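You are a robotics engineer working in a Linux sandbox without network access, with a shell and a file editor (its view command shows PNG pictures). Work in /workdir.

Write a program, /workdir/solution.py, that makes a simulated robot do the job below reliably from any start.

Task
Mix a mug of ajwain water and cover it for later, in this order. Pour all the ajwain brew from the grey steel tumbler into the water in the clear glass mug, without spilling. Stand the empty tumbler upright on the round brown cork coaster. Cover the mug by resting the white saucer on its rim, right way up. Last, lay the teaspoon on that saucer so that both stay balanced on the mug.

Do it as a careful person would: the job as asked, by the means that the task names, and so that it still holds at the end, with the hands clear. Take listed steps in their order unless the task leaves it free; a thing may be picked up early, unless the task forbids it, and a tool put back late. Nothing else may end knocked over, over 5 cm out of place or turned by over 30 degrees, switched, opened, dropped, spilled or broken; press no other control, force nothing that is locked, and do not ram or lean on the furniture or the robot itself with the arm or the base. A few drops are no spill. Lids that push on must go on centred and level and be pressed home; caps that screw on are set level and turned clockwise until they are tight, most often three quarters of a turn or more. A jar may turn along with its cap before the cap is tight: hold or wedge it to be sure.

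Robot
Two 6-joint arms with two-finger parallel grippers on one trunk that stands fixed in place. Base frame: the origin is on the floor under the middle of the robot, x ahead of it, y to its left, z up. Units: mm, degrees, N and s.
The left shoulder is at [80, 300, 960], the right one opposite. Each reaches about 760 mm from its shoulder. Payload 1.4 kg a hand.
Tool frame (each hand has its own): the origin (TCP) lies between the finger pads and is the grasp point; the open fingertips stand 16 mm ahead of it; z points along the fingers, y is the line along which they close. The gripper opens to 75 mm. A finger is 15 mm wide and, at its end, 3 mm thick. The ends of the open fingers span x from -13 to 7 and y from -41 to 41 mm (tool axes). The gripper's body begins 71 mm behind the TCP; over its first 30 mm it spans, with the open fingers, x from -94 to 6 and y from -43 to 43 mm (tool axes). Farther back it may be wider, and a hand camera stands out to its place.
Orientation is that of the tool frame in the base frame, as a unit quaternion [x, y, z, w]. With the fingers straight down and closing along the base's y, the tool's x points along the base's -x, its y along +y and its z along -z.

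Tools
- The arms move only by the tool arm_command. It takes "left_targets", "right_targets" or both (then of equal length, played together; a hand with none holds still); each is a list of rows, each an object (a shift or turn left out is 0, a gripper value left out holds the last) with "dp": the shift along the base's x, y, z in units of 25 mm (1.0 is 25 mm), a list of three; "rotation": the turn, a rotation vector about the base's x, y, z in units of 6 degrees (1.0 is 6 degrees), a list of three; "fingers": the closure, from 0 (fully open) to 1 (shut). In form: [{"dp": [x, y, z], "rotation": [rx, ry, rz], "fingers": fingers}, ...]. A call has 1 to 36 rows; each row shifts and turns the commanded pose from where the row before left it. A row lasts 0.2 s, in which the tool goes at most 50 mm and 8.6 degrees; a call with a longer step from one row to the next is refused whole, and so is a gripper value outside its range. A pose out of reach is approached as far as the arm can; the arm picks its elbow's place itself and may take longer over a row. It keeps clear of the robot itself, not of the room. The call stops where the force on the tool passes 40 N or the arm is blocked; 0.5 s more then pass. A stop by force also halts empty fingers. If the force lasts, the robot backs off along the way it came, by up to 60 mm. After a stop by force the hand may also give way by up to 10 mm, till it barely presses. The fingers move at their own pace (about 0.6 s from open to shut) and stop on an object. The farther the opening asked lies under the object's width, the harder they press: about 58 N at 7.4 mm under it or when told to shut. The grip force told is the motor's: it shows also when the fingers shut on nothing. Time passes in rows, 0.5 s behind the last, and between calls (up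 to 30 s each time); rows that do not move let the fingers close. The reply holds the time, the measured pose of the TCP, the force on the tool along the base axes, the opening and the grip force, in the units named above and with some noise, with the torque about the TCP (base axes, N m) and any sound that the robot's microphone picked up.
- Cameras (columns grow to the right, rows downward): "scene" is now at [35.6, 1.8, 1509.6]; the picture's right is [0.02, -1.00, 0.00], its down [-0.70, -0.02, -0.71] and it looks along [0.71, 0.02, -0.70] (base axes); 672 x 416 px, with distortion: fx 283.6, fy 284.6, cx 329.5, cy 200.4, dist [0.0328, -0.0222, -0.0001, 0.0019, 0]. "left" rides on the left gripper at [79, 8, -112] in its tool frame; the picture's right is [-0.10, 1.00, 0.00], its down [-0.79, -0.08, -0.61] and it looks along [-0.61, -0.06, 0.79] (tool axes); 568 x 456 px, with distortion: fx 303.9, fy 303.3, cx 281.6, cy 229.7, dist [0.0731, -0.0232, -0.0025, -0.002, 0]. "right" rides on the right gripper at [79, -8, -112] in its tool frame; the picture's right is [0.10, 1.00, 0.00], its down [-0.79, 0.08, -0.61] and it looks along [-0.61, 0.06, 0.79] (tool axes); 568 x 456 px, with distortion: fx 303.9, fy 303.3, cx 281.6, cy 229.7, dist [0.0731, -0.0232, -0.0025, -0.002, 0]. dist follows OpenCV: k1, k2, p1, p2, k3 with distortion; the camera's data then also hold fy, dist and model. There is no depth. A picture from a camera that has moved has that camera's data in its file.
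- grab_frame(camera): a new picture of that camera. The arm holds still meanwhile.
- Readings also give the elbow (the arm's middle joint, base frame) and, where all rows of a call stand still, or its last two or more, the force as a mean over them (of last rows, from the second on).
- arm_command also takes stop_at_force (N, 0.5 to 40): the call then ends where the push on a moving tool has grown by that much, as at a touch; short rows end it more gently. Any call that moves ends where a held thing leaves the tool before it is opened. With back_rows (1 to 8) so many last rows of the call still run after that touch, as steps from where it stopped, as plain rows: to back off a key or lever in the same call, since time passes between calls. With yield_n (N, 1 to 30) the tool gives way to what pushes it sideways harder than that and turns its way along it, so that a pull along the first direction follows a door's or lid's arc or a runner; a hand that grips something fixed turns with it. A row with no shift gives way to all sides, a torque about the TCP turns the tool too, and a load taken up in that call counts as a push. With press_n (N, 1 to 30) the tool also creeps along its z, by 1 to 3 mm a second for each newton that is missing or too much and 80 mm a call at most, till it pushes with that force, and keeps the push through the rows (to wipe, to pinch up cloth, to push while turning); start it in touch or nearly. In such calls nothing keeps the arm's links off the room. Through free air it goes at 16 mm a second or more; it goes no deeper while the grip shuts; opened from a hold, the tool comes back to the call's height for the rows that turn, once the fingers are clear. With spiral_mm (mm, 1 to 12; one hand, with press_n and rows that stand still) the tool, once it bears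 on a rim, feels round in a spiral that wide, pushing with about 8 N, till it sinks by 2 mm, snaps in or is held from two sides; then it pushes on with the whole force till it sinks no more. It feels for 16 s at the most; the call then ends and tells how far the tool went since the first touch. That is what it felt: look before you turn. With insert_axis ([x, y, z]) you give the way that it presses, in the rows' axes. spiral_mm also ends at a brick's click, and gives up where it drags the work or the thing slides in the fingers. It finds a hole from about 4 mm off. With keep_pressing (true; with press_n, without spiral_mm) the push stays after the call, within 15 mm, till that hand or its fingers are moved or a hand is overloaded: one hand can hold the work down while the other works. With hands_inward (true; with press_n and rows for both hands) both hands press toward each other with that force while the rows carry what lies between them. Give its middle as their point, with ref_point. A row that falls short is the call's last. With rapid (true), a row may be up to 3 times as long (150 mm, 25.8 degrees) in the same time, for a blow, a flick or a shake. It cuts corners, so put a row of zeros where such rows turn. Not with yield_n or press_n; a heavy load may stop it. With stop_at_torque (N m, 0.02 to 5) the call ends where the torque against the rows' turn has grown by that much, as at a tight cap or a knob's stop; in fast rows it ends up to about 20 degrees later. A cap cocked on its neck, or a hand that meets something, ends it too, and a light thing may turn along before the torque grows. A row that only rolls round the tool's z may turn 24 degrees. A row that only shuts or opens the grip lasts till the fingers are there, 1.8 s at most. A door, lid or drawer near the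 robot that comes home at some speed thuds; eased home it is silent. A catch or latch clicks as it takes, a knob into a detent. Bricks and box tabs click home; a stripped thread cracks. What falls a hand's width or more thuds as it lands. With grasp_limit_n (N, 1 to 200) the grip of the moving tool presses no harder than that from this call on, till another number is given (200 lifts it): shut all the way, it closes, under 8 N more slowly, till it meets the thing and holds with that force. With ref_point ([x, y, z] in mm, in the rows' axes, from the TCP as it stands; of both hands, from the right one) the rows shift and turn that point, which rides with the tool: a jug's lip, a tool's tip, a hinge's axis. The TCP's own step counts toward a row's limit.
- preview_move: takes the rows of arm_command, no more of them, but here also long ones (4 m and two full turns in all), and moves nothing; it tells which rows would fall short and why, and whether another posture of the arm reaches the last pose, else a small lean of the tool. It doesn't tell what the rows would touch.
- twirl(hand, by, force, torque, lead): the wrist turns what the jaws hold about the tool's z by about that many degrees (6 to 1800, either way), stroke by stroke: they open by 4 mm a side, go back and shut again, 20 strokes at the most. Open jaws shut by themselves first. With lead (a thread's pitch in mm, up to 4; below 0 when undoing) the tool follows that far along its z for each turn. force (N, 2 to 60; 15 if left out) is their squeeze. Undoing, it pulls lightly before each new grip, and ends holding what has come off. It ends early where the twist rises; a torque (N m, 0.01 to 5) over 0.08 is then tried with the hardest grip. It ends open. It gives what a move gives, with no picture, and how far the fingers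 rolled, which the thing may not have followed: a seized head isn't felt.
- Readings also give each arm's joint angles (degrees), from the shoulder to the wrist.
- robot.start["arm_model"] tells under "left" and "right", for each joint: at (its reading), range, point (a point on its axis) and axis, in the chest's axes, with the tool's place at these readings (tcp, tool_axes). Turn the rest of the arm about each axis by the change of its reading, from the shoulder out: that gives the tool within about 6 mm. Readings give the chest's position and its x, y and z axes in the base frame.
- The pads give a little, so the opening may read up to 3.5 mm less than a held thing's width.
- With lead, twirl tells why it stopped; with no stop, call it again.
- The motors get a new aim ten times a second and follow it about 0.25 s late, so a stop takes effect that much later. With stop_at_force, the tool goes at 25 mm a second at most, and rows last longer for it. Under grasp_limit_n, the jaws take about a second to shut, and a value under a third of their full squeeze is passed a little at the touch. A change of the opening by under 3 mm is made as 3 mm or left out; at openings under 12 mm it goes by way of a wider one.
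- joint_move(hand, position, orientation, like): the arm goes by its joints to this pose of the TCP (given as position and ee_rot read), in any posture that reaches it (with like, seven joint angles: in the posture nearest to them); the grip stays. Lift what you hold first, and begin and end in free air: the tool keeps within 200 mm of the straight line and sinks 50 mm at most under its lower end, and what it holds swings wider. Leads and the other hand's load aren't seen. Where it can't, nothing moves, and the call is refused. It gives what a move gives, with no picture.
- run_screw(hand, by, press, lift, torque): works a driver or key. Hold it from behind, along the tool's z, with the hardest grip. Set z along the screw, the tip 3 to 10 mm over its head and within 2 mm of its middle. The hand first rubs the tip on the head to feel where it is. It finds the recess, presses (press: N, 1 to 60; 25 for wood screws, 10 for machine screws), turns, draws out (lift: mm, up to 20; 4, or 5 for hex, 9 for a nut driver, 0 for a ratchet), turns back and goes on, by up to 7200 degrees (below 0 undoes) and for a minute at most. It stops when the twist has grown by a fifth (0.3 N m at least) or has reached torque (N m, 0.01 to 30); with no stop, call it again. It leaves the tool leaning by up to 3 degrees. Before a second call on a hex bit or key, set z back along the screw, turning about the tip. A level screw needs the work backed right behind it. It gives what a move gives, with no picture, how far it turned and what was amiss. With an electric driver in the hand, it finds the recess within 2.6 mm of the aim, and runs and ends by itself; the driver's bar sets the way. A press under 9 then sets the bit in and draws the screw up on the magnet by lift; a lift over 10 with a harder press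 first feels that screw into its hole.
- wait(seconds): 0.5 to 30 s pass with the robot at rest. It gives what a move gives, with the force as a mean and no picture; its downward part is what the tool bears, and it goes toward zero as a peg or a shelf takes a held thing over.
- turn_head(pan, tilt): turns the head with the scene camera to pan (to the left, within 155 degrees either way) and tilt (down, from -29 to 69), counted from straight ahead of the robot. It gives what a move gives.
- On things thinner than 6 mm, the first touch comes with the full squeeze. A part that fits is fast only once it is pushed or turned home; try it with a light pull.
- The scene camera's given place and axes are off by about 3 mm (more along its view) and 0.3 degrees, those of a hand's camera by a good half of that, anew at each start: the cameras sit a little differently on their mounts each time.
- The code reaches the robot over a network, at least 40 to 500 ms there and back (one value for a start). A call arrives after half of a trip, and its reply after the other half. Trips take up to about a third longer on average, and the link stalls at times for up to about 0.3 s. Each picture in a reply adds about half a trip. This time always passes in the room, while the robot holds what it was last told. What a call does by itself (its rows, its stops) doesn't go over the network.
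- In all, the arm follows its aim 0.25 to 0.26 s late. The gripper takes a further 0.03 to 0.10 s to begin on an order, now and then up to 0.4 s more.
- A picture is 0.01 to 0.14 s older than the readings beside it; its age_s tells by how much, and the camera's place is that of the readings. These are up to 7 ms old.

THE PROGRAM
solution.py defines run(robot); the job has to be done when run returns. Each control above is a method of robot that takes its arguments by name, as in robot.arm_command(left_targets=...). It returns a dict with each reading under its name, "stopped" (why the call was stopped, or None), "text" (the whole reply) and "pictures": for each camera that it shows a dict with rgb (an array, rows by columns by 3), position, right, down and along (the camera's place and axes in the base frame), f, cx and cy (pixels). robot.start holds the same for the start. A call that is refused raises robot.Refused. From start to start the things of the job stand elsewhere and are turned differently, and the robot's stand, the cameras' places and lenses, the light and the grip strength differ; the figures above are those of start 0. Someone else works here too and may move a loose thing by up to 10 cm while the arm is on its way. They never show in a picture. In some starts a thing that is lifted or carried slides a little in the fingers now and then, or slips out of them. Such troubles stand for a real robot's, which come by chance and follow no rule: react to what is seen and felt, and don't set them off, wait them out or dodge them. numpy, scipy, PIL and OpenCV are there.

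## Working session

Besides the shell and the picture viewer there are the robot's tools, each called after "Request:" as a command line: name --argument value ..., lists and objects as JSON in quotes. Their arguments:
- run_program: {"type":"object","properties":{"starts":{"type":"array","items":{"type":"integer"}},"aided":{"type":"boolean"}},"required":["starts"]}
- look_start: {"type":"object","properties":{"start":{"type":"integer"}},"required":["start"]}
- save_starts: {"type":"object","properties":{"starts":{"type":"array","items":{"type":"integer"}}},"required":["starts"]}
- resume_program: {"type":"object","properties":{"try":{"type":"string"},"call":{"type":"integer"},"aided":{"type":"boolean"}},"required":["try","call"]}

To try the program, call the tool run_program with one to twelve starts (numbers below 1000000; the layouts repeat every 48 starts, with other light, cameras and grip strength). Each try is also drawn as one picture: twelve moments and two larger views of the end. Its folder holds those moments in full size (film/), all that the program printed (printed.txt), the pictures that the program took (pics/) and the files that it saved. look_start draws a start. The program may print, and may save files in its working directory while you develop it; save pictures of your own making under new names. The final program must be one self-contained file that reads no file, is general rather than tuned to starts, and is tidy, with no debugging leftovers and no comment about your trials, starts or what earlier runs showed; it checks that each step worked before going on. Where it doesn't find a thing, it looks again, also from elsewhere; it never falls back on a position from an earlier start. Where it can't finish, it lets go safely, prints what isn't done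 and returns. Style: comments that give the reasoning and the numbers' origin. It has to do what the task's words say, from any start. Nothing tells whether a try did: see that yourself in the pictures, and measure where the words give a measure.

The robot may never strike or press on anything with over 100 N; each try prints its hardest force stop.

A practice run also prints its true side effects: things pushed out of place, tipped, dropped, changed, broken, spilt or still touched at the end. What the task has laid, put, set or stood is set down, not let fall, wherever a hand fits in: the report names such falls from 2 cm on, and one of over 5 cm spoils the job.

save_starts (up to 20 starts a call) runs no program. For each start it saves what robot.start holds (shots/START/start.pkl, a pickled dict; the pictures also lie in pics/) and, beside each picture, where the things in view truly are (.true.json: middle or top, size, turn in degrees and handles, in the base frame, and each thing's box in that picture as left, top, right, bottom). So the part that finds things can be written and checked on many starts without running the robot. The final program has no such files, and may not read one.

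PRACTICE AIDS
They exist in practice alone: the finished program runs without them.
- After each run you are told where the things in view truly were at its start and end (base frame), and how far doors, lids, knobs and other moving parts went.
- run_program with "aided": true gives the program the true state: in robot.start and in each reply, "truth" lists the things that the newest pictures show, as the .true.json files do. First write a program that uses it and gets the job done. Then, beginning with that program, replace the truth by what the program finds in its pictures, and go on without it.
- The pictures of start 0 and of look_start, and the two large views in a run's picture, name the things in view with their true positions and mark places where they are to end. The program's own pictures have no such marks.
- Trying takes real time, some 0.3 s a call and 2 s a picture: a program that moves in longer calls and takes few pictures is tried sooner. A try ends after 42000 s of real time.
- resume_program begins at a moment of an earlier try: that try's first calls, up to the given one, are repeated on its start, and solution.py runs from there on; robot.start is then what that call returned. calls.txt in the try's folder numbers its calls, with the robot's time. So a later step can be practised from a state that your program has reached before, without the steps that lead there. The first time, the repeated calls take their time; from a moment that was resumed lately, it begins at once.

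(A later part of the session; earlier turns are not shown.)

View /workdir/runs/043_start238/film.png

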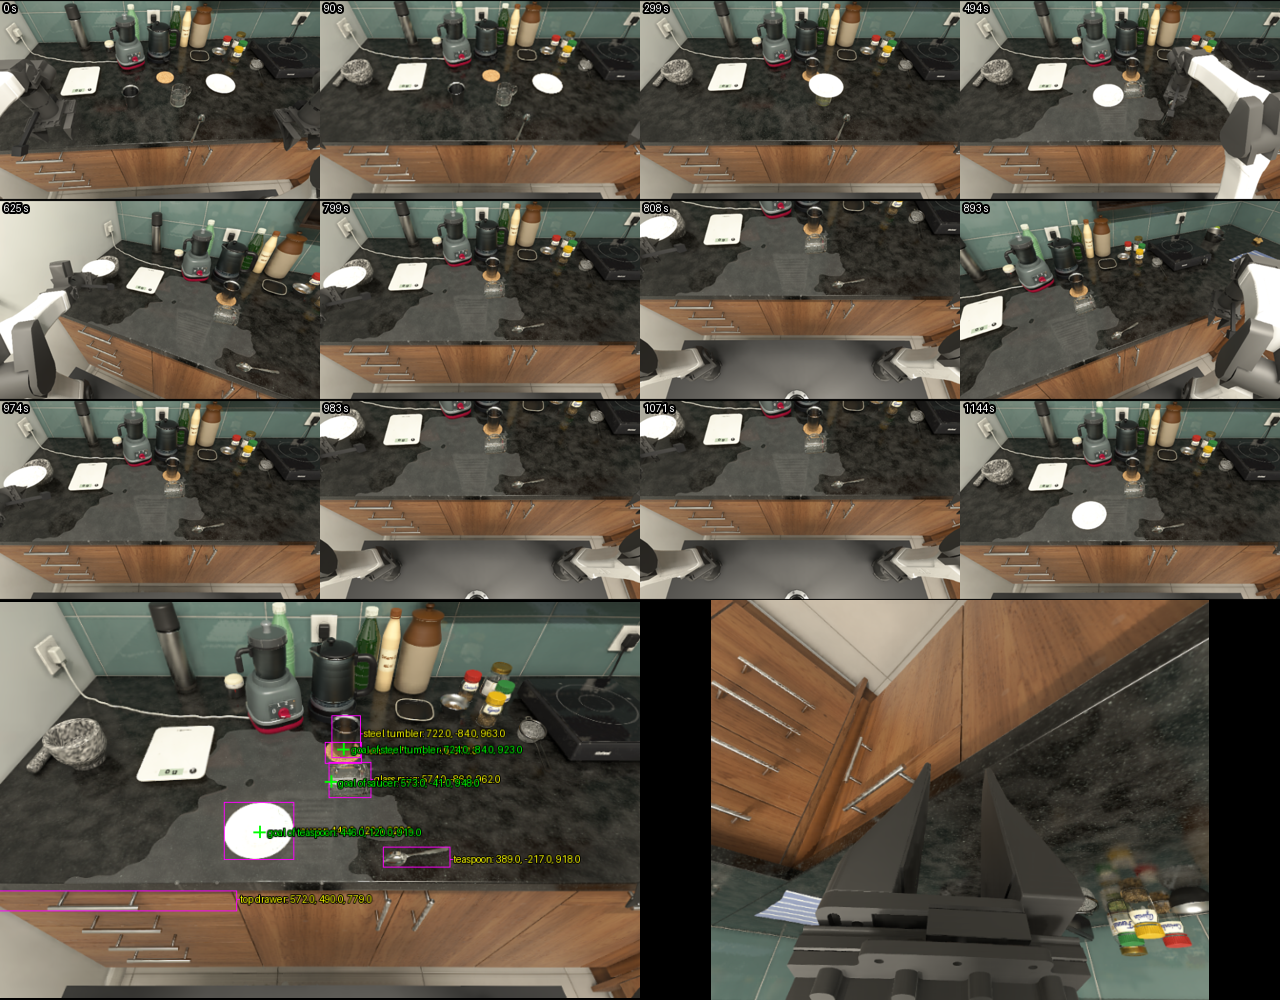

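```bash
cd /workdir/dev; cat pic.py c56.py lib.py ed.py; python pic.py 043_start238 3 0.75 115 117 118 120 122 127; cat /tmp/reg.txt
```

```text
"""pic.py run ncols scale idx...: pictures by their number in the dev log"""
import sys,glob,pickle,os,subprocess
run=sorted(glob.glob('/workdir/runs/'+sys.argv[1]+'*'))[0]; s,log=pickle.load(open(run+'/log.pkl','rb'))
files=sorted((f for f in glob.glob(run+'/pics/*.png') if not os.path.basename(f).startswith('000')),key=lambda f:int(os.path.basename(f).split('_')[0]))
m={i+1:files.pop(0) for i,(k,kw,r) in enumerate(log) if k=='grab_frame' and files}
import cv2,numpy as np
n,sc=int(sys.argv[2]),float(sys.argv[3]); ims=[]
for a in sys.argv[4:]:
    im=cv2.imread(m[int(a)]); im=(255*(im/255)**.75).astype(np.uint8)
    if not m[int(a)].endswith('scene.png'): im=im[::-1,::-1].copy()
    im=cv2.resize(im,None,fx=sc,fy=sc,interpolation=cv2.INTER_CUBIC if sc>1 else cv2.INTER_AREA); cv2.putText(im,'#'+a,(5,18),0,.55,(0,255,255),1); ims.append(im)
h=max(i.shape[0] for i in ims);w=max(i.shape[1] for i in ims)
ims=[cv2.copyMakeBorder(i,0,h-i.shape[0],0,w-i.shape[1],0) for i in ims]
while len(ims)%n: ims.append(np.zeros_like(ims[0]))
cv2.imwrite('/workdir/dev/t.png',np.vstack([np.hstack(ims[i:i+n]) for i in range(0,len(ims),n)]))
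from lib import *
class R:
    class Refused(Exception): pass
    def joint_move(self,**k): raise self.Refused()
def restore(run,n):
    run='/workdir/runs/'+run; s,log=load(run); snap=pickle.load(open(run+'/snap.pkl','rb')); R.start=s; job=Job(R()); w=job.world
    w.__dict__.update(copy.deepcopy(snap[n][1])); job.log=log; job.snap=snap; return job,w
if __name__=='__main__':
    job,w=restore('042_start40',93); w.edge=383; arm=job.arms['left']; t=time.time()
    c,_,g=job.plan_held(arm,job.aside('tumbler')); print(c,g is not None and (place(g[-1]),lean(g[-1]),lean(job.tool_for(arm,g[-1]))-90),time.time()-t)
    job,w=restore('042_start24',146); w.edge=480
    for n in (146,148,150,152,154,157,163,165):
        w.__dict__.update(copy.deepcopy(job.snap[n][1])); cam=job.snap[n][0]; pic=w.develop(cam,job.log[n-1][2]['pictures'][cam])
        r=w.find(pic,'tumbler',True); P=w.pose('tumbler'); print(n,cam,r,place(P@shift(0,0,46.5)),lean(P),w.offset('tumbler','coaster'))
        if r:
            P=at(P)@turn('z',bearing(-w.offset('tumbler','coaster')))
            class Stop(Exception): pass
            def ps(ways,cost,t,f=Job.plan_stroke):
                a,i=f(job,ways,cost,t); print('   push',a.hand,i is not None and (place(inverse(P)@ways[i,1]@shift(0,0,16)),lean(ways[i,1])-90)); return a,None
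            job.plan_stroke=ps; job.push_tumbler()
import sys,pickle,time,json,glob,os
src=''.join(open(f'/workdir/src/p{i}.py').read() for i in (1,2,3,4) if os.path.exists(f'/workdir/src/p{i}.py'))
open('/tmp/sol.py','w').write(src)
exec(compile(src,'/tmp/sol.py','exec'))
np.set_printoptions(precision=2,suppress=True,linewidth=200)
TN={'saucer':'saucer','coaster':'coaster','tumbler':'steel tumbler','mug':'rim of the glass mug','teaspoon':'teaspoon'}
def truth(lst):
    T={t['name']:t for t in lst}; o={}
    for n,k in TN.items():
        if k in T:
            c=T[k].get('centre') or T[k]['top']; z=T[k]['foot_top_z'][0] if 'foot_top_z' in T[k] else c[2]-90
            o[n]=shift(c[0],c[1],z)@turn('z',T[k]['yaw'] if n=='teaspoon' else 0)
    return o
def shot(s):
    return pickle.load(open(f'/workdir/shots/{s}/start.pkl','rb')), truth(json.load(open(f'/workdir/shots/{s}/pics/000_scene.true.json'))['things'])
def draw(w,pic,names=None,z=1):
    im=np.clip(255*(pic.rgb[...,::-1]/255)**.7,0,255).astype(np.uint8); im[pic.free<.5]//=2; im[...,0][pic.free<.5]+=30
    im=cv2.resize(im,None,fx=z,fy=z,interpolation=cv2.INTER_CUBIC)
    for n in names or w.anchor:
        if n=='teaspoon': pts=np.vstack([spoon_handle(0),spoon_bowl(24,16)]); px=pic.pixels(carry(inverse(w.eye(pic))@w.pose(n),pts))
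        else: pts,px,_,_=w.project(pic,n,looks(n,place(inverse(w.pose(n))@w.eye(pic))),w.state)
        v=w.visible(pic,n,carry(w.pose(n),pts))
        for p,k in zip(px,v):
            if abs(p).max()<2000: cv2.circle(im,tuple(int(round((a+.5)*z-.5)) for a in p),1,(0,255,0) if k else (0,0,255),-1)
    return im
def mosaic(ims,n,out='/workdir/dev/t.png'):
    h=max(i.shape[0] for i in ims);w=max(i.shape[1] for i in ims)
    ims=[cv2.copyMakeBorder(i,0,h-i.shape[0],0,w-i.shape[1],0) for i in ims]
    while len(ims)%n: ims.append(np.zeros_like(ims[0]))
    cv2.imwrite(out,np.vstack([np.hstack(ims[i:i+n]) for i in range(0,len(ims),n)]))
def load(run):
    """start and calls of a run, with pictures put back"""
    if not os.path.isdir(run): run=sorted(glob.glob('/workdir/runs/'+run+'*'))[0]
    s,log=pickle.load(open(run+'/log.pkl','rb')); files=sorted(f for f in glob.glob(run+'/pics/*.png') if not os.path.basename(f).startswith('000'))
    for k,kw,r in log:
        if k=='grab_frame':
            f=files.pop(0); assert f.endswith(kw['camera']+'.png'),f
            r['pictures'][kw['camera']]['rgb']=cv2.imread(f)[...,::-1]; r['file']=os.path.basename(f)[:-4]
    return s,log
def frames(run,names=('saucer','coaster','tumbler','mug')):
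    """runs the filter over a run's pictures, things starting from the truth; yields before each picture's fits"""
    s,log=load(run); w=World(s); T=truth(s['truth']); T.update(truth(next(r for k,_,r in log if k=='grab_frame')['truth']))
    for n in T: w.put(n,T[n],[1,1,.3,.1,.1,0])
    for k,kw,r in log:
        if k=='grab_frame':
            pic=w.develop(kw['camera'],r['pictures'][kw['camera']]); yield w,pic,r
            for n in names: w.fit(pic,n)
        elif isinstance(r,dict): w.read(r)
def rectify(w,pic,pose,half=60,lo=-15,hi=110,z=5):
    """view of the vertical plane through a thing, facing the eye"""
    e=place(inverse(pose)@w.eye(pic)); F=pose@turn('z',bearing(-e))
    y,h=np.meshgrid(np.arange(half,-half,-1/z),np.arange(hi,lo,-1/z)); X=np.stack([0*y,y,h],-1)
    uv=pic.pixels(carry(inverse(w.eye(pic))@F,X.reshape(-1,3))).reshape(y.shape+(2,))
    return np.clip(255*(sample(pic.rgb,uv)[...,::-1]/255)**.6,0,255).astype(np.uint8),length(e[:2]),e[2]
def sub(f,a,b):
    f='/workdir/src/p%d.py'%f; s=open(f).read(); assert s.count(a)==1,(f,a,s.count(a)); open(f,'w').write(s.replace(a,b))
def cut(f,a,b,new):
    f='/workdir/src/p%d.py'%f; s=open(f).read(); assert s.count(a)==1,(f,a,s.count(a)); i=s.index(a); j=s.index(b,i) if b else len(s); open(f,'w').write(s[:i]+new+s[j:])
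0 28s 243 59 tum:R0 9 <spin 68 wet 29 el 27> 301 -4r [off 278 lean 0 sl 65 gap 83] 0 tum:L0 0 [off 0 lean 0 sl 62 gap 100] 4 sau:R0 1 14 tea:R15 11 [off 0 lean 4 sl 9 gap 100] Done.  x 499(+3) 577(-21) 405(+4)
1 22s 234 25 tum:R0 8 <spin 68 wet 29 el 48> 14 [off 0 lean 2 sl 10 gap 51] 2 sau:R0 1 43 tea:L21 29 [off 0 lean 14 sl 10 gap 51] Done.  x 468(-107) 614(-86) 472(+2)
2 52s 219 9 tum:L0 9 <spin 68 wet 29 el 33> 0 [off 0 lean 0 sl 46 gap 67] 2 sau:R0 1 23 tea:L6 9 [off 10 lean 4 sl 15 gap 100] Done.  x 453(-3) 603(-30) 380(+3)
3 21s 214 27 tum:L0 26 <spin 78 wet 23 el 36> 0 [off 0 lean 0 sl 69 gap 57] 2 sau:L1 1 60 tea:R6 47 [off 10 lean 8 sl 10 gap 85] Done.  x 412(+4) 581(-14) 399(+4)
4 37s 216 27 tum:L0 26 <spin 78 wet 23 el 33> 0 [off 0 lean 0 sl 55 gap 100] 2 sau:R1 1 34 tea:R6 20 [off 0 lean 0 sl 8 gap 100] Done.  x 433(+5) 611(+4) 433(+2)
5 66s 209 8 tum:L0 8 <spin 68 wet 29 el 60> 0 [off 0 lean 0 sl 41 gap 65] 2 sau:R0 1 9 tea:R15 7 [off 0 lean 4 sl 34 gap 80] Done.  x 377(-138) 549(-95) 390(+3)
6 140s 224 67 tum:R0 10 <spin 68 wet 29 el 39> 126 126 [off 16 lean 8 sl 6 gap 38] 2 sau:R1 1 18 tea:R21 9 [off 0 lean 4 sl 18 gap 83] Done.  x 564(-52) 679(-5) 430(+3)
7 33s 208 14 tum:R0 10 <spin 68 wet 29 el 32> 4 [off 0 lean 0 sl 15 gap 49] 5 sau:R0 1 36 tea:R6 22 [off 10 lean 0 sl 12 gap 96] Done.  x 490(+4) 677(-25) 510(+4)
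8 66s 242 8 tum:L0 8 <spin 68 wet 29 el 74> 0 [off 0 lean 0 sl 55 gap 100] 64 tea:R11 24 [off 185 lean 0 sl 39 gap 100] 2 sau:R0 1 8 tea:R16 6 [off 2 lean 4 sl 48 gap 100] Done.  x 276(-234) 437(+3) 465(-161)
9 87s 233 27 tum:L0 26 <spin 78 wet 23 el 35> 0 [off 0 lean 0 sl 35 gap 100] 2 sau:R0 1 22 tea:R6 8 [off 10 lean 4 sl 24 gap 100] Done.  x 456(-32) 612(-92) 408(-94)
10 22s 218 10 tum:L0 10 <spin 68 wet 29 el 31> 0 [off 0 lean 0 sl 67 gap 81] 3 sau:R1 1 37 tea:L6 22 [off 10 lean 0 sl 11 gap 83] Done.  x 394(-132) 542(-5) 419(+2)
11 47s 233 10 tum:L0 8 <spin 68 wet 29 el 39> 2 [off 0 lean 0 sl 17 gap 69] 2 sau:R1 1 17 tea:L12 15 [off 0 lean 0 sl 14 gap 100] Done.  x 420(-208) 571(-19) 413(-66)
12 37s 215 15 tum:L0 8 <spin 68 wet 29 el 40> 7 [off 0 lean 0 sl 35 gap 51] 2 sau:R1 1 10 tea:R15 7 [off 0 lean 4 sl 32 gap 39] Done.  x 402(-169) 535(-117) 391(+3)
13 24s 220 81 tum:R1 27 <spin 78 wet 22 el 26> 20 [off 4 lean 6 sl 9 gap 78] 2 sau:R0 1 49 tea:R21 27 [off 0 lean 14 sl 15 gap 100] Done.  x 511(+3) 603(-18) 405(-10)
14 41s 257 61 tum:R0 11 <spin 68 wet 29 el 29> 397 1r [off 260 lean 0 sl 65 gap 100] 46 tum:L0 46 [off 4 lean 8 sl 8 gap 84] 8 sau:R0 1 25 tea:R21 16 [off 0 lean 8 sl 19 gap 95] Done.  x 497(+2) 586(-47) 491(+4)
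15 31s 220 8 tum:L0 8 <spin 68 wet 29 el 54> 0 [off 0 lean 0 sl 48 gap 100] 3 sau:R0 1 9 tea:R15 6 [off 2 lean 4 sl 41 gap 100] Done.  x 388(-167) 546(-113) 445(+4)
16 46s 256 9 tum:L0 9 <spin 68 wet 29 el 33> 0 [off 0 lean 0 sl 37 gap 100] 42 tea:L21 22 [off 362 lean 0 sl 34 gap 100] 2 sau:R0 1 9 tea:R15 6 [off 2 lean 4 sl 62 gap 100] Done.  x 350(-189) 364(-29) 523(-86)
17 28s 213 9 tum:L0 8 <spin 68 wet 29 el 64> 0 [off 0 lean 0 sl 63 gap 80] 3 sau:R0 1 35 tea:R21 6 [off 2 lean 4 sl 63 gap 82] Done.  x 324(-84) 499(-175) 304(-94)
18 22s 210 48 tum:L0 48 <spin 78 wet 23 el 23> 0 [off 0 lean 0 sl 61 gap 100] 4 sau:R1 1 25 tea:R21 17 [off 0 lean 8 sl 13 gap 100] Done.  x 485(+0) 636(-6) 430(+4)
19 23s 228 159 tum:L0 160 160 <spin 88 wet 18 el 19> 0 [off 0 lean 0 sl 45 gap 100] 2 sau:R1 1 73 tea:R6 59 59 [off 10 lean 12 sl 10 gap 100] Done.  x 539(-9) 652(-28) 469(+3)
20 24s 217 26 tum:L0 26 <spin 78 wet 23 el 30> 0 [off 0 lean 0 sl 64 gap 100] 2 sau:R1 1 9 tea:R15 7 [off 0 lean 4 sl 37 gap 100] Done.  x 440(-18) 568(+4) 406(-64)
21 27s 215 9 tum:L0 8 <spin 68 wet 29 el 57> 1 [off 0 lean 0 sl 46 gap 55] 2 sau:R1 1 41 tea:L6 7 [off 10 lean 4 sl 38 gap 100] Done.  x 441(-73) 587(-40) 469(+2)
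22 56s 270 259 tum:R2 168 168 <spin 88 wet 15 el 21> 2 [off 0 lean 0 sl 23 gap 69] 101 tea:L0 3 [off 349 lean 0 sl 45 gap 55] 2 sau:R1 1 103 tea:R0 65 65 [off 10 lean 12 sl 7 gap 100] Done.  x 475(+4) 526(-29) 694(+4)
23 40s 273 26 tum:L0 26 <spin 78 wet 23 el 28> 0 [off 0 lean 0 sl 52 gap 100] 51 tea:L21 18 [off 393 lean 0 sl 35 gap 94] 3 sau:R0 1 12 tea:R15 6 [off 2 lean 4 sl 50 gap 100] Done.  x 412(-50) 450(-16) 571(-134)
24 86s 298 23r tum:L0 inf 23r [off 254 lean 0 sl 61 gap 44] 309 tum:R2 167 167 <spin 88 wet 15 el 22> inf 39r [off 254 lean 0 sl 12 gap 52] 124 tum:L1 94 94 [off 12 lean 10 sl 6 gap 100] 2 sau:R1 1 116 tea:R0 64 64 [off 10 lean 12 sl 8 gap 100] Done.
25 60s 282 60 tum:R0 8 <spin 58 wet 34 el 43> 868 1r [off 338 lean 0 sl 49 gap 83] 288 tum:R2 198 198 [off 24 lean 10 sl 2 gap 41] 3 sau:R0 1 50 tea:R6 6 [off 0 lean 4 sl 55 gap 100] Done.  x 377(-86) 535(-184) 398(-21)
26 64s 216 15 tum:L0 15 <spin 68 wet 29 el 27> 0 [off 0 lean 0 sl 48 gap 98] 2 sau:R0 1 26 tea:L21 17 [off 0 lean 8 sl 14 gap 100] Done.  x 456(-2) 611(-15) 403(+3)
27 23s 209 10 tum:L0 10 <spin 68 wet 29 el 40> 0 [off 0 lean 0 sl 55 gap 100] 2 sau:R1 1 12 tea:R12 9 [off 10 lean 4 sl 13 gap 100] Done.  x 416(-104) 574(-46) 423(-15)
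28 112s 272 11 tum:L0 9 <spin 68 wet 29 el 30> 2 [off 0 lean 0 sl 16 gap 100] 122 tea:R21 23 [off 353 lean 0 sl 48 gap 100] 2 sau:L0 1 17 tea:L15 9 [off 0 lean 4 sl 13 gap 100] Done.  x 415(-76) 476(-16) 523(+2)
29 31s 205 8 tum:L0 8 <spin 68 wet 29 el 44> 0 [off 0 lean 0 sl 44 gap 65] 2 sau:R0 1 9 tea:R16 7 [off 0 lean 4 sl 36 gap 69] Done.  x 369(-90) 530(-83) 375(+3)
30 335s 240 58 tum:L0 4 <spin 58 wet 34 el 30> inf 5r [off 290 lean 0 sl 49 gap 54] 550 tum:L3 270 270 [off 0 lean 12 sl 9 gap 6] 2 sau:R1 1 34 tea:R21 27 [off 10 lean 14 sl 11 gap 60] Done. HANDLE 12 tumbler x 450(-13) 577(-73) 442(+4)
31 34s 245 63 tum:R0 8 <spin 68 wet 29 el 34> 156 0r [off 229 lean 0 sl 43 gap 64] 0 tum:L0 0 [off 0 lean 0 sl 38 gap 100] 3 sau:R1 1 12 tea:R15 9 [off 0 lean 4 sl 16 gap 100] Done.  x 495(+3) 509(+4) 376(+3)
32 27s 227 59 tum:L0 59 59 <spin 78 wet 23 el 20> 1 [off 0 lean 0 sl 29 gap 63] 3 sau:R0 1 53 tea:R15 32 [off 0 lean 14 sl 8 gap 82] Done.  x 468(+4) 644(-41) 485(+3)
33 23s 219 85 tum:L1 55 55 <spin 78 wet 22 el 21> 0 [off 0 lean 0 sl 63 gap 100] 2 sau:R0 1 78 tea:L21 45 [off 8 lean 14 sl 7 gap 99] Done.  x 489(+5) 646(+4) 449(+2)
34 54s 281 58 tum:L0 8 <spin 68 wet 29 el 54> 321 13r [off 325 lean 0 sl 45 gap 96] 211 tum:L1 181 181 [off 24 lean 10 sl 5 gap 29] 4 sau:R0 1 24 tea:L15 7 [off 0 lean 4 sl 36 gap 100] Done.  x 400(-132) 570(-72) 415(-11)
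35 45s 219 27 tum:L0 27 <spin 78 wet 23 el 25> 0 [off 0 lean 0 sl 64 gap 100] 2 sau:R0 1 60 tea:L6 47 [off 10 lean 8 sl 15 gap 100] Done.  x 475(+4) 659(-16) 426(+3)
36 93s 215 50 tum:L0 11 <spin 68 wet 29 el 27> 39 [off 0 lean 4 sl 17 gap 43] 2 sau:R1 1 11 tea:R15 9 [off 0 lean 4 sl 18 gap 36] Done.  x 447(-9) 613(-77) 407(+3)
37 81s 220 57 tum:L0 10 <spin 68 wet 29 el 37> 46 [off 4 lean 8 sl 9 gap 51] 2 sau:R1 1 12 tea:R15 7 [off 0 lean 4 sl 30 gap 42] Done.  x 408(+3) 592(-61) 415(+2)
38 20s 211 11 tum:L0 11 <spin 68 wet 29 el 27> 0 [off 0 lean 0 sl 50 gap 100] 4 sau:R0 1 11 tea:R16 8 [off 0 lean 4 sl 22 gap 100] Done.  x 402(-77) 572(-12) 429(+4)
39 61s 214 8 tum:L0 8 <spin 68 wet 29 el 53> 0 [off 0 lean 0 sl 66 gap 52] 2 sau:R1 1 9 tea:R15 6 [off 2 lean 4 sl 45 gap 64] Done.  x 382(-102) 541(-114) 374(-18)
40 129s 282 58 tum:L0 8 <spin 68 wet 29 el 45> 386 10r [off 309 lean 0 sl 47 gap 50] 199 tum:L2 109 109 [off 0 lean 10 sl 7 gap 9] 70 tea:R21 13 [off 331 lean 0 sl 36 gap 100] 2 sau:R1 1 11 tea:L15 8 [off 0 lean 4 sl 27 gap 75] Done. HANDLE 15 tumble
41 52s 212 11 tum:L0 11 <spin 68 wet 29 el 30> 0 [off 0 lean 0 sl 48 gap 99] 2 sau:R1 1 12 tea:R12 9 [off 10 lean 4 sl 17 gap 100] Done.  x 419(-92) 600(-67) 387(+3)
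42 19s 220 10 tum:L0 8 <spin 68 wet 29 el 63> 0 [off 0 lean 0 sl 61 gap 100] 2 sau:R1 1 9 tea:R12 7 [off 10 lean 4 sl 34 gap 100] Done.  x 356(-18) 531(-103) 325(-75)
43 96s 199 12 tum:L0 8 <spin 58 wet 34 el 39> 3 [off 0 lean 0 sl 59 gap 54] 2 sau:R0 1 8 tea:R16 6 [off 2 lean 4 sl 48 gap 43] Done.  x 273(-173) 456(-214) 386(-19)
44 21s 234 22 tum:R0 8 <spin 68 wet 29 el 42> 14 [off 0 lean 2 sl 10 gap 38] 2 sau:L0 1 13 tea:R15 8 [off 0 lean 4 sl 24 gap 100] Done.  x 473(-13) 530(+1) 470(+2)
45 38s 232 38 tum:L0 8 <spin 68 wet 29 el 56> 30 [off 8 lean 4 sl 7 gap 64] 2 sau:R0 1 16 tea:L21 6 [off 2 lean 4 sl 44 gap 100] Done.  x 414(-92) 584(-137) 466(+3)
46 55s 209 58 tum:R0 8 <spin 58 wet 34 el 40> 66 66 [off 0 lean 4 sl 9 gap 33] 2 sau:R0 1 9 tea:R13 8 [off 10 lean 4 sl 33 gap 87] Done.  x 373(-163) 534(-111) 392(+3)
47 48s 251 114 tum:R0 65 65 <spin 78 wet 23 el 24> inf 0r [off 301 lean 0 sl 66 gap 53] 0 tum:L0 0 [off 0 lean 0 sl 51 gap 100] 2 sau:R1 1 67 tea:R6 53 53 [off 0 lean 12 sl 10 gap 100] Done.  x 457(+4) 666(-2) 419(+4)
```

View /workdir/dev/t.png

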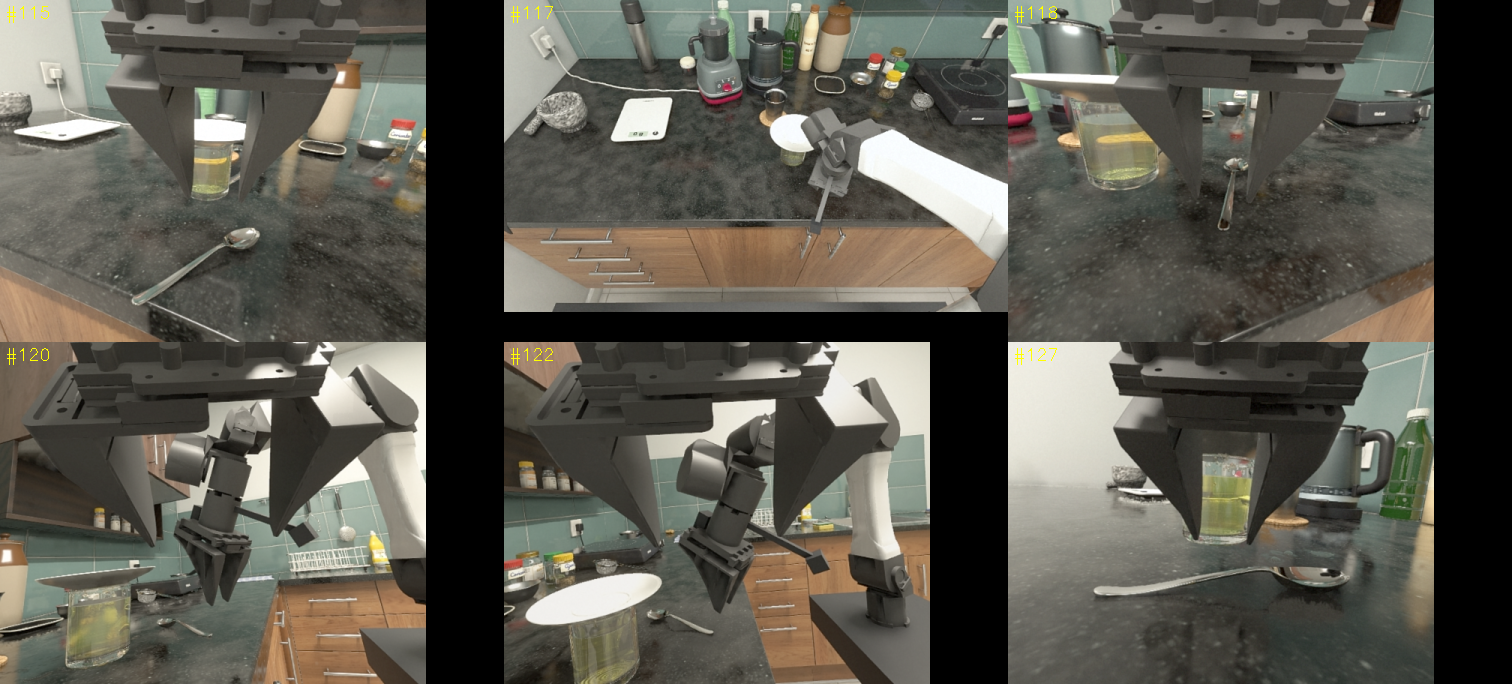

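```bash
cd /workdir; cut -c1-170 runs/043_start262/dev.txt | sed -n 10,75p; echo; cut -c1-170 runs/043_start264/dev.txt | sed -n 10,175p
```

```text
     #27 right sau+ mug+
     #29 right coa+ tum+0.74 mug+
     #32 scene sau+ coa+ tum+ mug+ tea+
     #34 scene sau+ coa+ tum+0.69 mug+ tea+
fetch tumbler 207.63756378384014 205.84651937436954 False
PICK tumbler right 1
     #38 scene coa+  find-tum?
     #39 right coa+ tum+ mug+0.71
     #41 scene sau+ coa+ mug+  find-tum?
     #42 right coa+ tum+
 132 #43 line    r err [ 2.3  2.   5.4  0.6 -1.   0. ] w 75.0 | est [469.8  79.1 956.6] 0 | 
 134 #44 settle  r err [ 0.1  0.1  0.  -0.3 -0.  -0. ] w 75.0 | est [469.8  79.1 956.6] 0 | 
 135 #45 jaws0   r  w 62.4 | est [469.8  79.1 956.6] 0 | 
 137 #46 jaws75  r  w 75.0 | est [469.8  79.1 956.6] 0 | 
 138 #47 line    r err [ 0.2  0.  -1.  -0.3  0.3  0.1] w 75.0 | est [469.8  79.1 956.6] 0 | 
 141 #48 jaws0   r  w 67.4 | est [469.8  79.1 956.6] 0 | 
 143 #49 line    r err [ 1.3  0.1  0.2 -0.   0.1  0. ] w 67.4 | est [472.7  80.8 984.3] 1 | 
     #50 grip  tum w67.4 [-3.  0. -3.  0. -2. -1.] d7 h38 p27 lean 1
fetch tumbler inf 0 False
fetch tumbler -0.3574704595601741 207.99251432070906 True
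     #52 grip  tum w67.2 [-0. -0. -0.  0. -0.  0.] d7 h38 p27 lean 1
 158 #53 line    r err [ 0.1  0.4  0.8  0.1 -0.   0.1] w 67.2 | est [467.   90.4 982.3] 0 | 
SET tumbler [466.9  90.  910. ] lean 0 pitch 27
 160 #54 line    r err [-0.7 -0.4 -1.8 -0.4  0.4 -0. ] w 67.2 | est [465.9  89.5 968.1] 1 | 
 160 #54 settle  r err [-0.7 -0.4 -1.8 -0.4  0.4 -0. ] w 67.2 | est [465.9  89.5 968.1] 1 | 
 167 #58 jaws75  r  w 75.0 | est [467.4  90.8 956.5] 0 | 
 169 #59 line    r err [-1.5 -2.1 -2.8 -0.5  0.6  0. ] w 75.0 | est [467.4  90.8 956.5] 0 | 
 172 #60 line    r err [-1.8 -2.2 -4.4 -0.5  0.6  0. ] w 75.0 | est [467.4  90.8 956.5] 0 | 
fetch tumbler 208.35467989960128 206.5947010662876 False
PICK tumbler right 1
 175 #61 jaws75  r  w 75.0 | est [467.4  90.8 956.5] 0 | 
     #63 scene  find-tum?
     #64 right coa+ tum+
     #66 scene sau+ coa+ mug+  find-tum?
     #67 right coa+ tum+
 190 #68 line    r err [ 0.4  0.7  1.4  0.1 -0.4  0. ] w 75.0 | est [467.   88.2 956.7] 0 | 
 190 #68 settle  r err [ 0.4  0.7  1.4  0.1 -0.4  0. ] w 75.0 | est [467.   88.2 956.7] 0 | 
 192 #69 jaws0   r  w 67.0 | est [467.   88.2 956.7] 0 | 
 195 #70 line    r err [-0.  -0.3  0.3 -0.2  0.1 -0.1] w 67.0 | est [467.6  88.7 987.8] 0 | 
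     #71 grip  tum w67.0 [-1.  1.  2. -1. -0.  0.] d4 h42 p25 lean 1
fetch tumbler 142.64210262644178 0 False
fetch tumbler 142.64210262644178 206.4979840546048 False
     #73 grip  tum w67.0 [ 0.  0. -0. -0. -0. -0.] d4 h43 p25 lean 0
     #74 scene sau+ coa+  find-mug?
     #75 right coa+ tum+ mug+ d[-0.8  1.1  2.4 -0.5  0.4  0.3]
 213 #76 line    r err [ 0.6 -1.2 -0.9 -0.2  0.4 -0.3] w 67.0 | est [ 592.4   10.8 1018.2] 0 | 
water 0.10 -0.05
     #80 right tum+0.73 mug+0.67 d[-0.6  1.1  1.8 -0.5  0.7  0.3]
     #81 grip  tum w67.0 [ 0. -0. -1. -0.  1.  0.] d5 h43 p24 lean 45
     #83 grip  tum w67.0 [ 0. -0.  0.  0.  0. -0.] d5 h43 p24 lean 60
     #85 grip  tum w67.0 [-0. -0. -0.  0. -0.  0.] d6 h43 p24 lean 83
     #87 grip  tum w67.0 [ 0. -0. -0. -0. -1.  0.] d6 h42 p24 lean 106
     #93 grip  tum w67.0 [ 1. -1.  1.  0.  0. -0.] d5 h44 p24 lean 1
water 0.11 -0.23
fetch tumbler 1.4584851921282245 0 False
     #96 grip  tum w67.0 [-0. -1. -1.  0.  1.  0.] d5 h43 p24 lean 0
     #97 scene sau+ mug+0.72  find-coa?
     #98 right coa+ tum+ d[ 0.4 -1.4  1.1  0.2  1.6  0.4]
 279 #99 line    r err [-0.7 -0.6 -6.3 -0.6  0.4 -0. ] w 67.0 | est [565.7  98.9 984.4] 1 | 
SET tumbler [608.9 133.  916.2] lean 0 pitch 23
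 283 #100 line    r err [-1.3 -0.4  3.9  0.2 -0.  -0. ] w 66.8 | est [607.4 132.5 980.2] 1 | 
 285 #101 settle  r err [ 0.5  0.   2.2  0.1 -0.3  0.2] w 66.8 | est [609.2 132.9 978.5] 1 | 
 292 #105 jaws75  r  w 75.0 | est [610.8 134.6 962.7] 0 | 
 295 #106 line    r err [-0.6 -1.9 -5.6 -0.3  0.5  0. ] w 75.0 | est [610.8 134.6 962.7] 0 | 
 298 #107 line    r err [-2.5 -0.7 -5.3 -0.7  0.7  0. ] w 75.0 | est [610.8 134.6 962.7] 0 | 
     #110 scene sau+ coa+ tum+ mug+0.74 tea+

     #27 right sau+ coa+ mug+
     #29 scene sau+ coa+ tum+ mug+ tea+
     #31 scene sau+ coa+ tum+ mug+ tea+
fetch tumbler 27.90478369521407 204.5038379113223 True
PICK tumbler left 0
     #34 scene sau+ coa+ tum+ mug+ tea+
     #35 left  coa+ tum+0.72
     #37 scene sau+ coa+ mug+ tea+  find-tum?
     #38 left  coa+ tum+
 120 #40 line    l err [ 0.7 -0.8  1.6 -0.  -0.3 -0. ] w 75.0 | est [632.5 319.5 956.5] 0 | 
 120 #40 settle  l err [ 0.7 -0.8  1.6 -0.  -0.3 -0. ] w 75.0 | est [632.5 319.5 956.5] 0 | 
 121 #41 jaws0   l  w 61.8 | est [632.5 319.5 956.5] 0 | 
 122 #42 jaws75  l  w 74.7 | est [632.5 319.5 956.5] 0 | 
 124 #43 line    l err [1.6 0.2 1.1 0.  0.  0. ] w 74.7 | est [632.5 319.5 956.5] 0 | 
 126 #44 jaws0   l  w 69.7 | est [632.5 319.5 956.5] 0 | 
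 128 #45 line    l err [ 0.3 -0.1  0.6 -0.2 -0.   0. ] w 69.7 | est [637.6 318.9 988.2] 0 | 
     #46 grip  tum w69.7 [ 2.  2. -3. -1. -0.  0.] d10 h33 p28 lean 1
fetch tumbler inf 0 False
fetch tumbler 27.189242041883 197.53267732534192 True
     #48 grip  tum w71.2 [17.  0.  0. -0.  4.  0.] d18 h49 p25 lean 3
 146 #49 line    l err [-1.2 -0.3 -0.1 -0.2 -0.   0.3] w 71.2 | est [553.8 209.6 981.4] 0 | 
SET tumbler [555. 210. 910.] lean 0 pitch 25
 147 #50 line    l err [-0.5  0.  -2.3  0.1  0.4  0. ] w 71.2 | est [554.5 209.8 968.3] 1 | 
 147 #50 settle  l err [-0.5  0.  -2.3  0.1  0.4  0. ] w 71.2 | est [554.5 209.8 968.3] 1 | 
 153 #54 jaws75  l  w 75.0 | est [556.1 209.6 956.5] 0 | 
 155 #55 line    l err [-1.6 -0.7 -3.7  0.2  0.6 -0.1] w 75.0 | est [556.1 209.6 956.5] 0 | 
 158 #56 line    l err [-3.5 -1.1 -4.9  0.1  0.7  0. ] w 75.0 | est [556.1 209.6 956.5] 0 | 
fetch tumbler 257.2896598631415 198.5059659424692 False
PICK tumbler right 1
     #61 scene  find-tum?
     #62 right coa+ tum+
     #64 scene sau+ mug+  find-tum?
     #65 right coa+ tum+
 191 #69 line    r err [-0.7  0.1  3.7  0.3 -0.4  0. ] w 75.0 | est [559.  208.8 956.6] 0 | 
 192 #70 settle  r err [ 0.4  0.3 -1.  -0.1  0.3 -0.1] w 75.0 | est [559.  208.8 956.6] 0 | 
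 194 #71 jaws0   r  w 62.3 | est [559.  208.8 956.6] 0 | 
 195 #72 jaws75  r  w 75.0 | est [559.  208.8 956.6] 0 | 
 196 #73 line    r err [-1.9 -2.8 -5.  -0.5  0.5 -0. ] w 75.0 | est [559.  208.8 956.6] 0 | 
 198 #74 jaws0   r  w 61.9 | est [559.  208.8 956.6] 0 | 
 199 #75 jaws75  r  w 74.9 | est [559.  208.8 956.6] 0 | 
 200 #76 line    r err [ -4.2  -4.7 -22.6  -1.5   1.5   0.1] w 74.9 | est [559.  208.8 956.6] 0 | 
 203 #77 jaws0   r  w 59.5 | est [559.  208.8 956.6] 0 | 
 204 #78 jaws75  r  w 75.0 | est [559.  208.8 956.6] 0 | 
 205 #79 line    r err [-1.4 -1.4 -3.7 -0.4  0.4 -0.1] w 75.0 | est [559.  208.8 956.6] 0 | 
 207 #80 jaws0   r  w 59.1 | est [559.  208.8 956.6] 0 | 
 210 #81 line    r err [ -7.6  -8.5 -13.8  -1.    1.    0. ] w 59.1 | est [551.  197.9 939.5] 6 | 
     #82 grip  tum w59.1 LOST d7 h42 p25 lean 6
fetch tumbler 179.75389248392196 0 False
fetch tumbler 179.75389248392196 209.753892483917 False
     #84 grip  tum w59.1 LOST d7 h42 p25 lean 0
     #85 scene coa+  find-mug?
     #86 right coa+ tum- mug+
 232 #87 line    r err [ 0.3  0.2 -2.8 -0.1  0.1  0. ] w 58.9 | est [ 555.7   49.5 1016.6] 0 | 
water -0.01 -0.05
     #91 right coa+0.74 tum- mug+
     #92 grip  tum w58.9 LOST d7 h42 p25 lean 45
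     #94 grip  tum w58.7 LOST d7 h42 p25 lean 60
     #96 grip  tum w58.7 LOST d7 h42 p25 lean 83
     #98 grip  tum w58.7 LOST d7 h42 p25 lean 106
     #104 grip  tum w58.5 LOST d7 h42 p25 lean 0
water -0.01 -0.17
fetch tumbler inf 0 False
fetch tumbler 45.81501050905635 237.9336744679581 True
     #107 grip  tum w58.5 LOST d7 h42 p25 lean 0
 333 #108 line    r err [-0.1 -0.1 -1.6  0.1 -0.   0.2] w 58.5 | est [584.9 -30.1 979.9] 0 | 
SET tumbler [585. -30. 910.] lean 0 pitch 25
 335 #109 line    r err [-1.1  0.9 -3.3 -0.1  0.3  0.1] w 58.5 | est [583.5 -29.2 966.8] 1 | 
 336 #110 settle  r err [ 1.1 -0.6 -0.7 -0.  -0.2 -0.1] w 58.5 | est [585.8 -30.7 969.5] 2 | 
 342 #114 jaws75  r  w 75.0 | est [587.5 -30.6 956.5] 0 | 
 344 #115 line    r err [-1.3 -1.4 -5.4 -0.2  0.6 -0.1] w 75.0 | est [587.5 -30.6 956.5] 0 | 
 346 #116 line    r err [-2.2 -1.7 -3.6 -0.4  0.7 -0.2] w 75.0 | est [587.5 -30.6 956.5] 0 | 
fetch tumbler 238.39096390448074 238.39096390448074 False
PICK tumbler left 2
     #121 scene sau+ tea+0.69  find-tum?
     #122 left  sau+ tum- find-tum? mug+
     #124 right coa+ tum- find-tum? mug+
     #126 right coa+ tum- find-tum? mug+ tea+
     #131 scene sau+ coa+ tum- find-tum? mug+ tea+0.70
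     #133 scene sau+ coa+ tum- find-tum? mug+ tea+0.67
     #135 scene sau+ coa+ tum- find-tum? mug+ tea+0.75
     #137 scene sau+ coa+ tum- find-tum? mug+ tea+0.71
     #139 scene sau+ coa+ tum- find-tum? mug+ tea+0.71
     #142 left  sau+ coa+  find-tum?
     #144 left  sau+  find-tum?
     #146 left   find-tum?
     #148 left  coa+ tum- find-tum=[204.7  86.4] tea+0.68
fetch tumbler inf 243.39335493242731 False
Trouble: neither arm can take the tumbler to its place.
     #150 scene sau+ coa+ tum- find-tum? mug+ tea+0.68
     #152 scene sau+ coa+ tum- find-tum? mug+ tea+0.68
     #154 scene sau+ coa+ tum- find-tum? mug+ tea+0.75
     #156 scene sau+ coa+ tum- find-tum? mug+ tea+0.69
     #158 scene sau+ coa+ tum- find-tum? mug+ tea+0.74
     #161 left  sau+ coa+  find-tum?
     #163 left  sau+  find-tum?
     #165 left  tum- find-tum?
     #167 left  sau+ coa+ tum+ tea+0.66
fetch tumbler inf 244.4824186090173 False
Trouble: neither arm can take the tumbler to its place.
     #169 scene sau+ coa+ tum- find-tum? mug+ tea+0.70
     #171 scene sau+ coa+ tum- find-tum? mug+ tea+0.70
     #173 scene sau+ coa+ tum- find-tum? mug+ tea+0.73
     #175 scene sau+ coa+ tum- find-tum? mug+ tea+
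     #177 scene sau+ coa+ tum- find-tum? mug+ tea+0.74
     #180 left  sau+ coa+  find-tum?
     #182 left  sau+  find-tum?
     #184 left  tum- find-tum?
     #186 left  sau+ coa+ tum+ tea+0.68
fetch tumbler inf 247.52134110897276 False
Trouble: neither arm can take the tumbler to its place.
     #188 scene sau+ coa+ tum- find-tum? mug+ tea+0.72
     #190 scene sau+ coa+ tum- find-tum? mug+ tea+0.72
     #192 scene sau+ coa+ tum- find-tum? mug+ tea+
     #194 scene sau+ coa+ tum- find-tum? mug+ tea+0.71
     #196 scene sau+ coa+ tum- find-tum? mug+ tea+
     #199 left  sau+ coa+  find-tum?
     #201 left  sau+  find-tum?
     #203 left  tum- find-tum?
     #205 left  sau+ coa+ tum+ tea+0.69
fetch tumbler inf 248.07991415822028 False
Trouble: neither arm can take the tumbler to its place.
     #207 scene sau+ coa+ tum- find-tum? mug+ tea+0.67
     #209 scene sau+ coa+ tum- find-tum? mug+ tea+0.67
     #211 scene sau+ coa+ tum- find-tum? mug+ tea+
     #213 scene sau+ coa+ tum- find-tum? mug+ tea+
     #215 scene sau+ coa+ tum- find-tum? mug+ tea+0.73
     #218 left  sau+ coa+  find-tum?
     #220 left  sau+  find-tum?
     #222 left  tum- find-tum?
     #224 left  sau+ coa+ tum+ tea+0.68
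fetch tumbler inf 248.1896368582712 False
Trouble: neither arm can take the tumbler to its place.
     #226 scene sau+ coa+ tum- find-tum? mug+ tea+0.67
     #228 scene sau+ coa+ tum- find-tum? mug+ tea+0.67
     #230 scene sau+ coa+ tum- find-tum? mug+ tea+
     #232 scene sau+ coa+ tum- find-tum? mug+ tea+
     #234 scene sau+ coa+ tum- find-tum? mug+ tea+0.67
     #237 left  sau+ coa+  find-tum?
     #239 left  sau+  find-tum?
     #242 left  sau+ coa+  find-tum?
     #244 left  sau+ coa+ tum+ tea+0.71
fetch tumbler inf 246.25652133836405 False
Trouble: neither arm can take the tumbler to its place.
     #246 scene sau+ coa+ tum- find-tum? mug+ tea+0.69
     #248 scene sau+ coa+ tum- find-tum? mug+ tea+0.69
     #250 scene sau+ coa+ tum- find-tum? mug+ tea+
     #252 scene sau+ coa+ tum- find-tum? mug+ tea+
     #254 scene sau+ coa+ tum- find-tum? mug+ tea+0.68
     #257 left  sau+ coa+  find-tum?
     #259 left  sau+  find-tum?
     #262 left  coa+ tea+0.67  find-tum?
     #264 left  sau+ coa+ tum+ tea+0.70
fetch tumbler inf 244.3599823455822 False
Trouble: neither arm can take the tumbler to its place.
Cannot go on: 7 attempts have failed. Not done, or not checked at the end: stand the tumbler on the coaster; cover the mug with the saucer; lay the teaspoon on the saucer
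```

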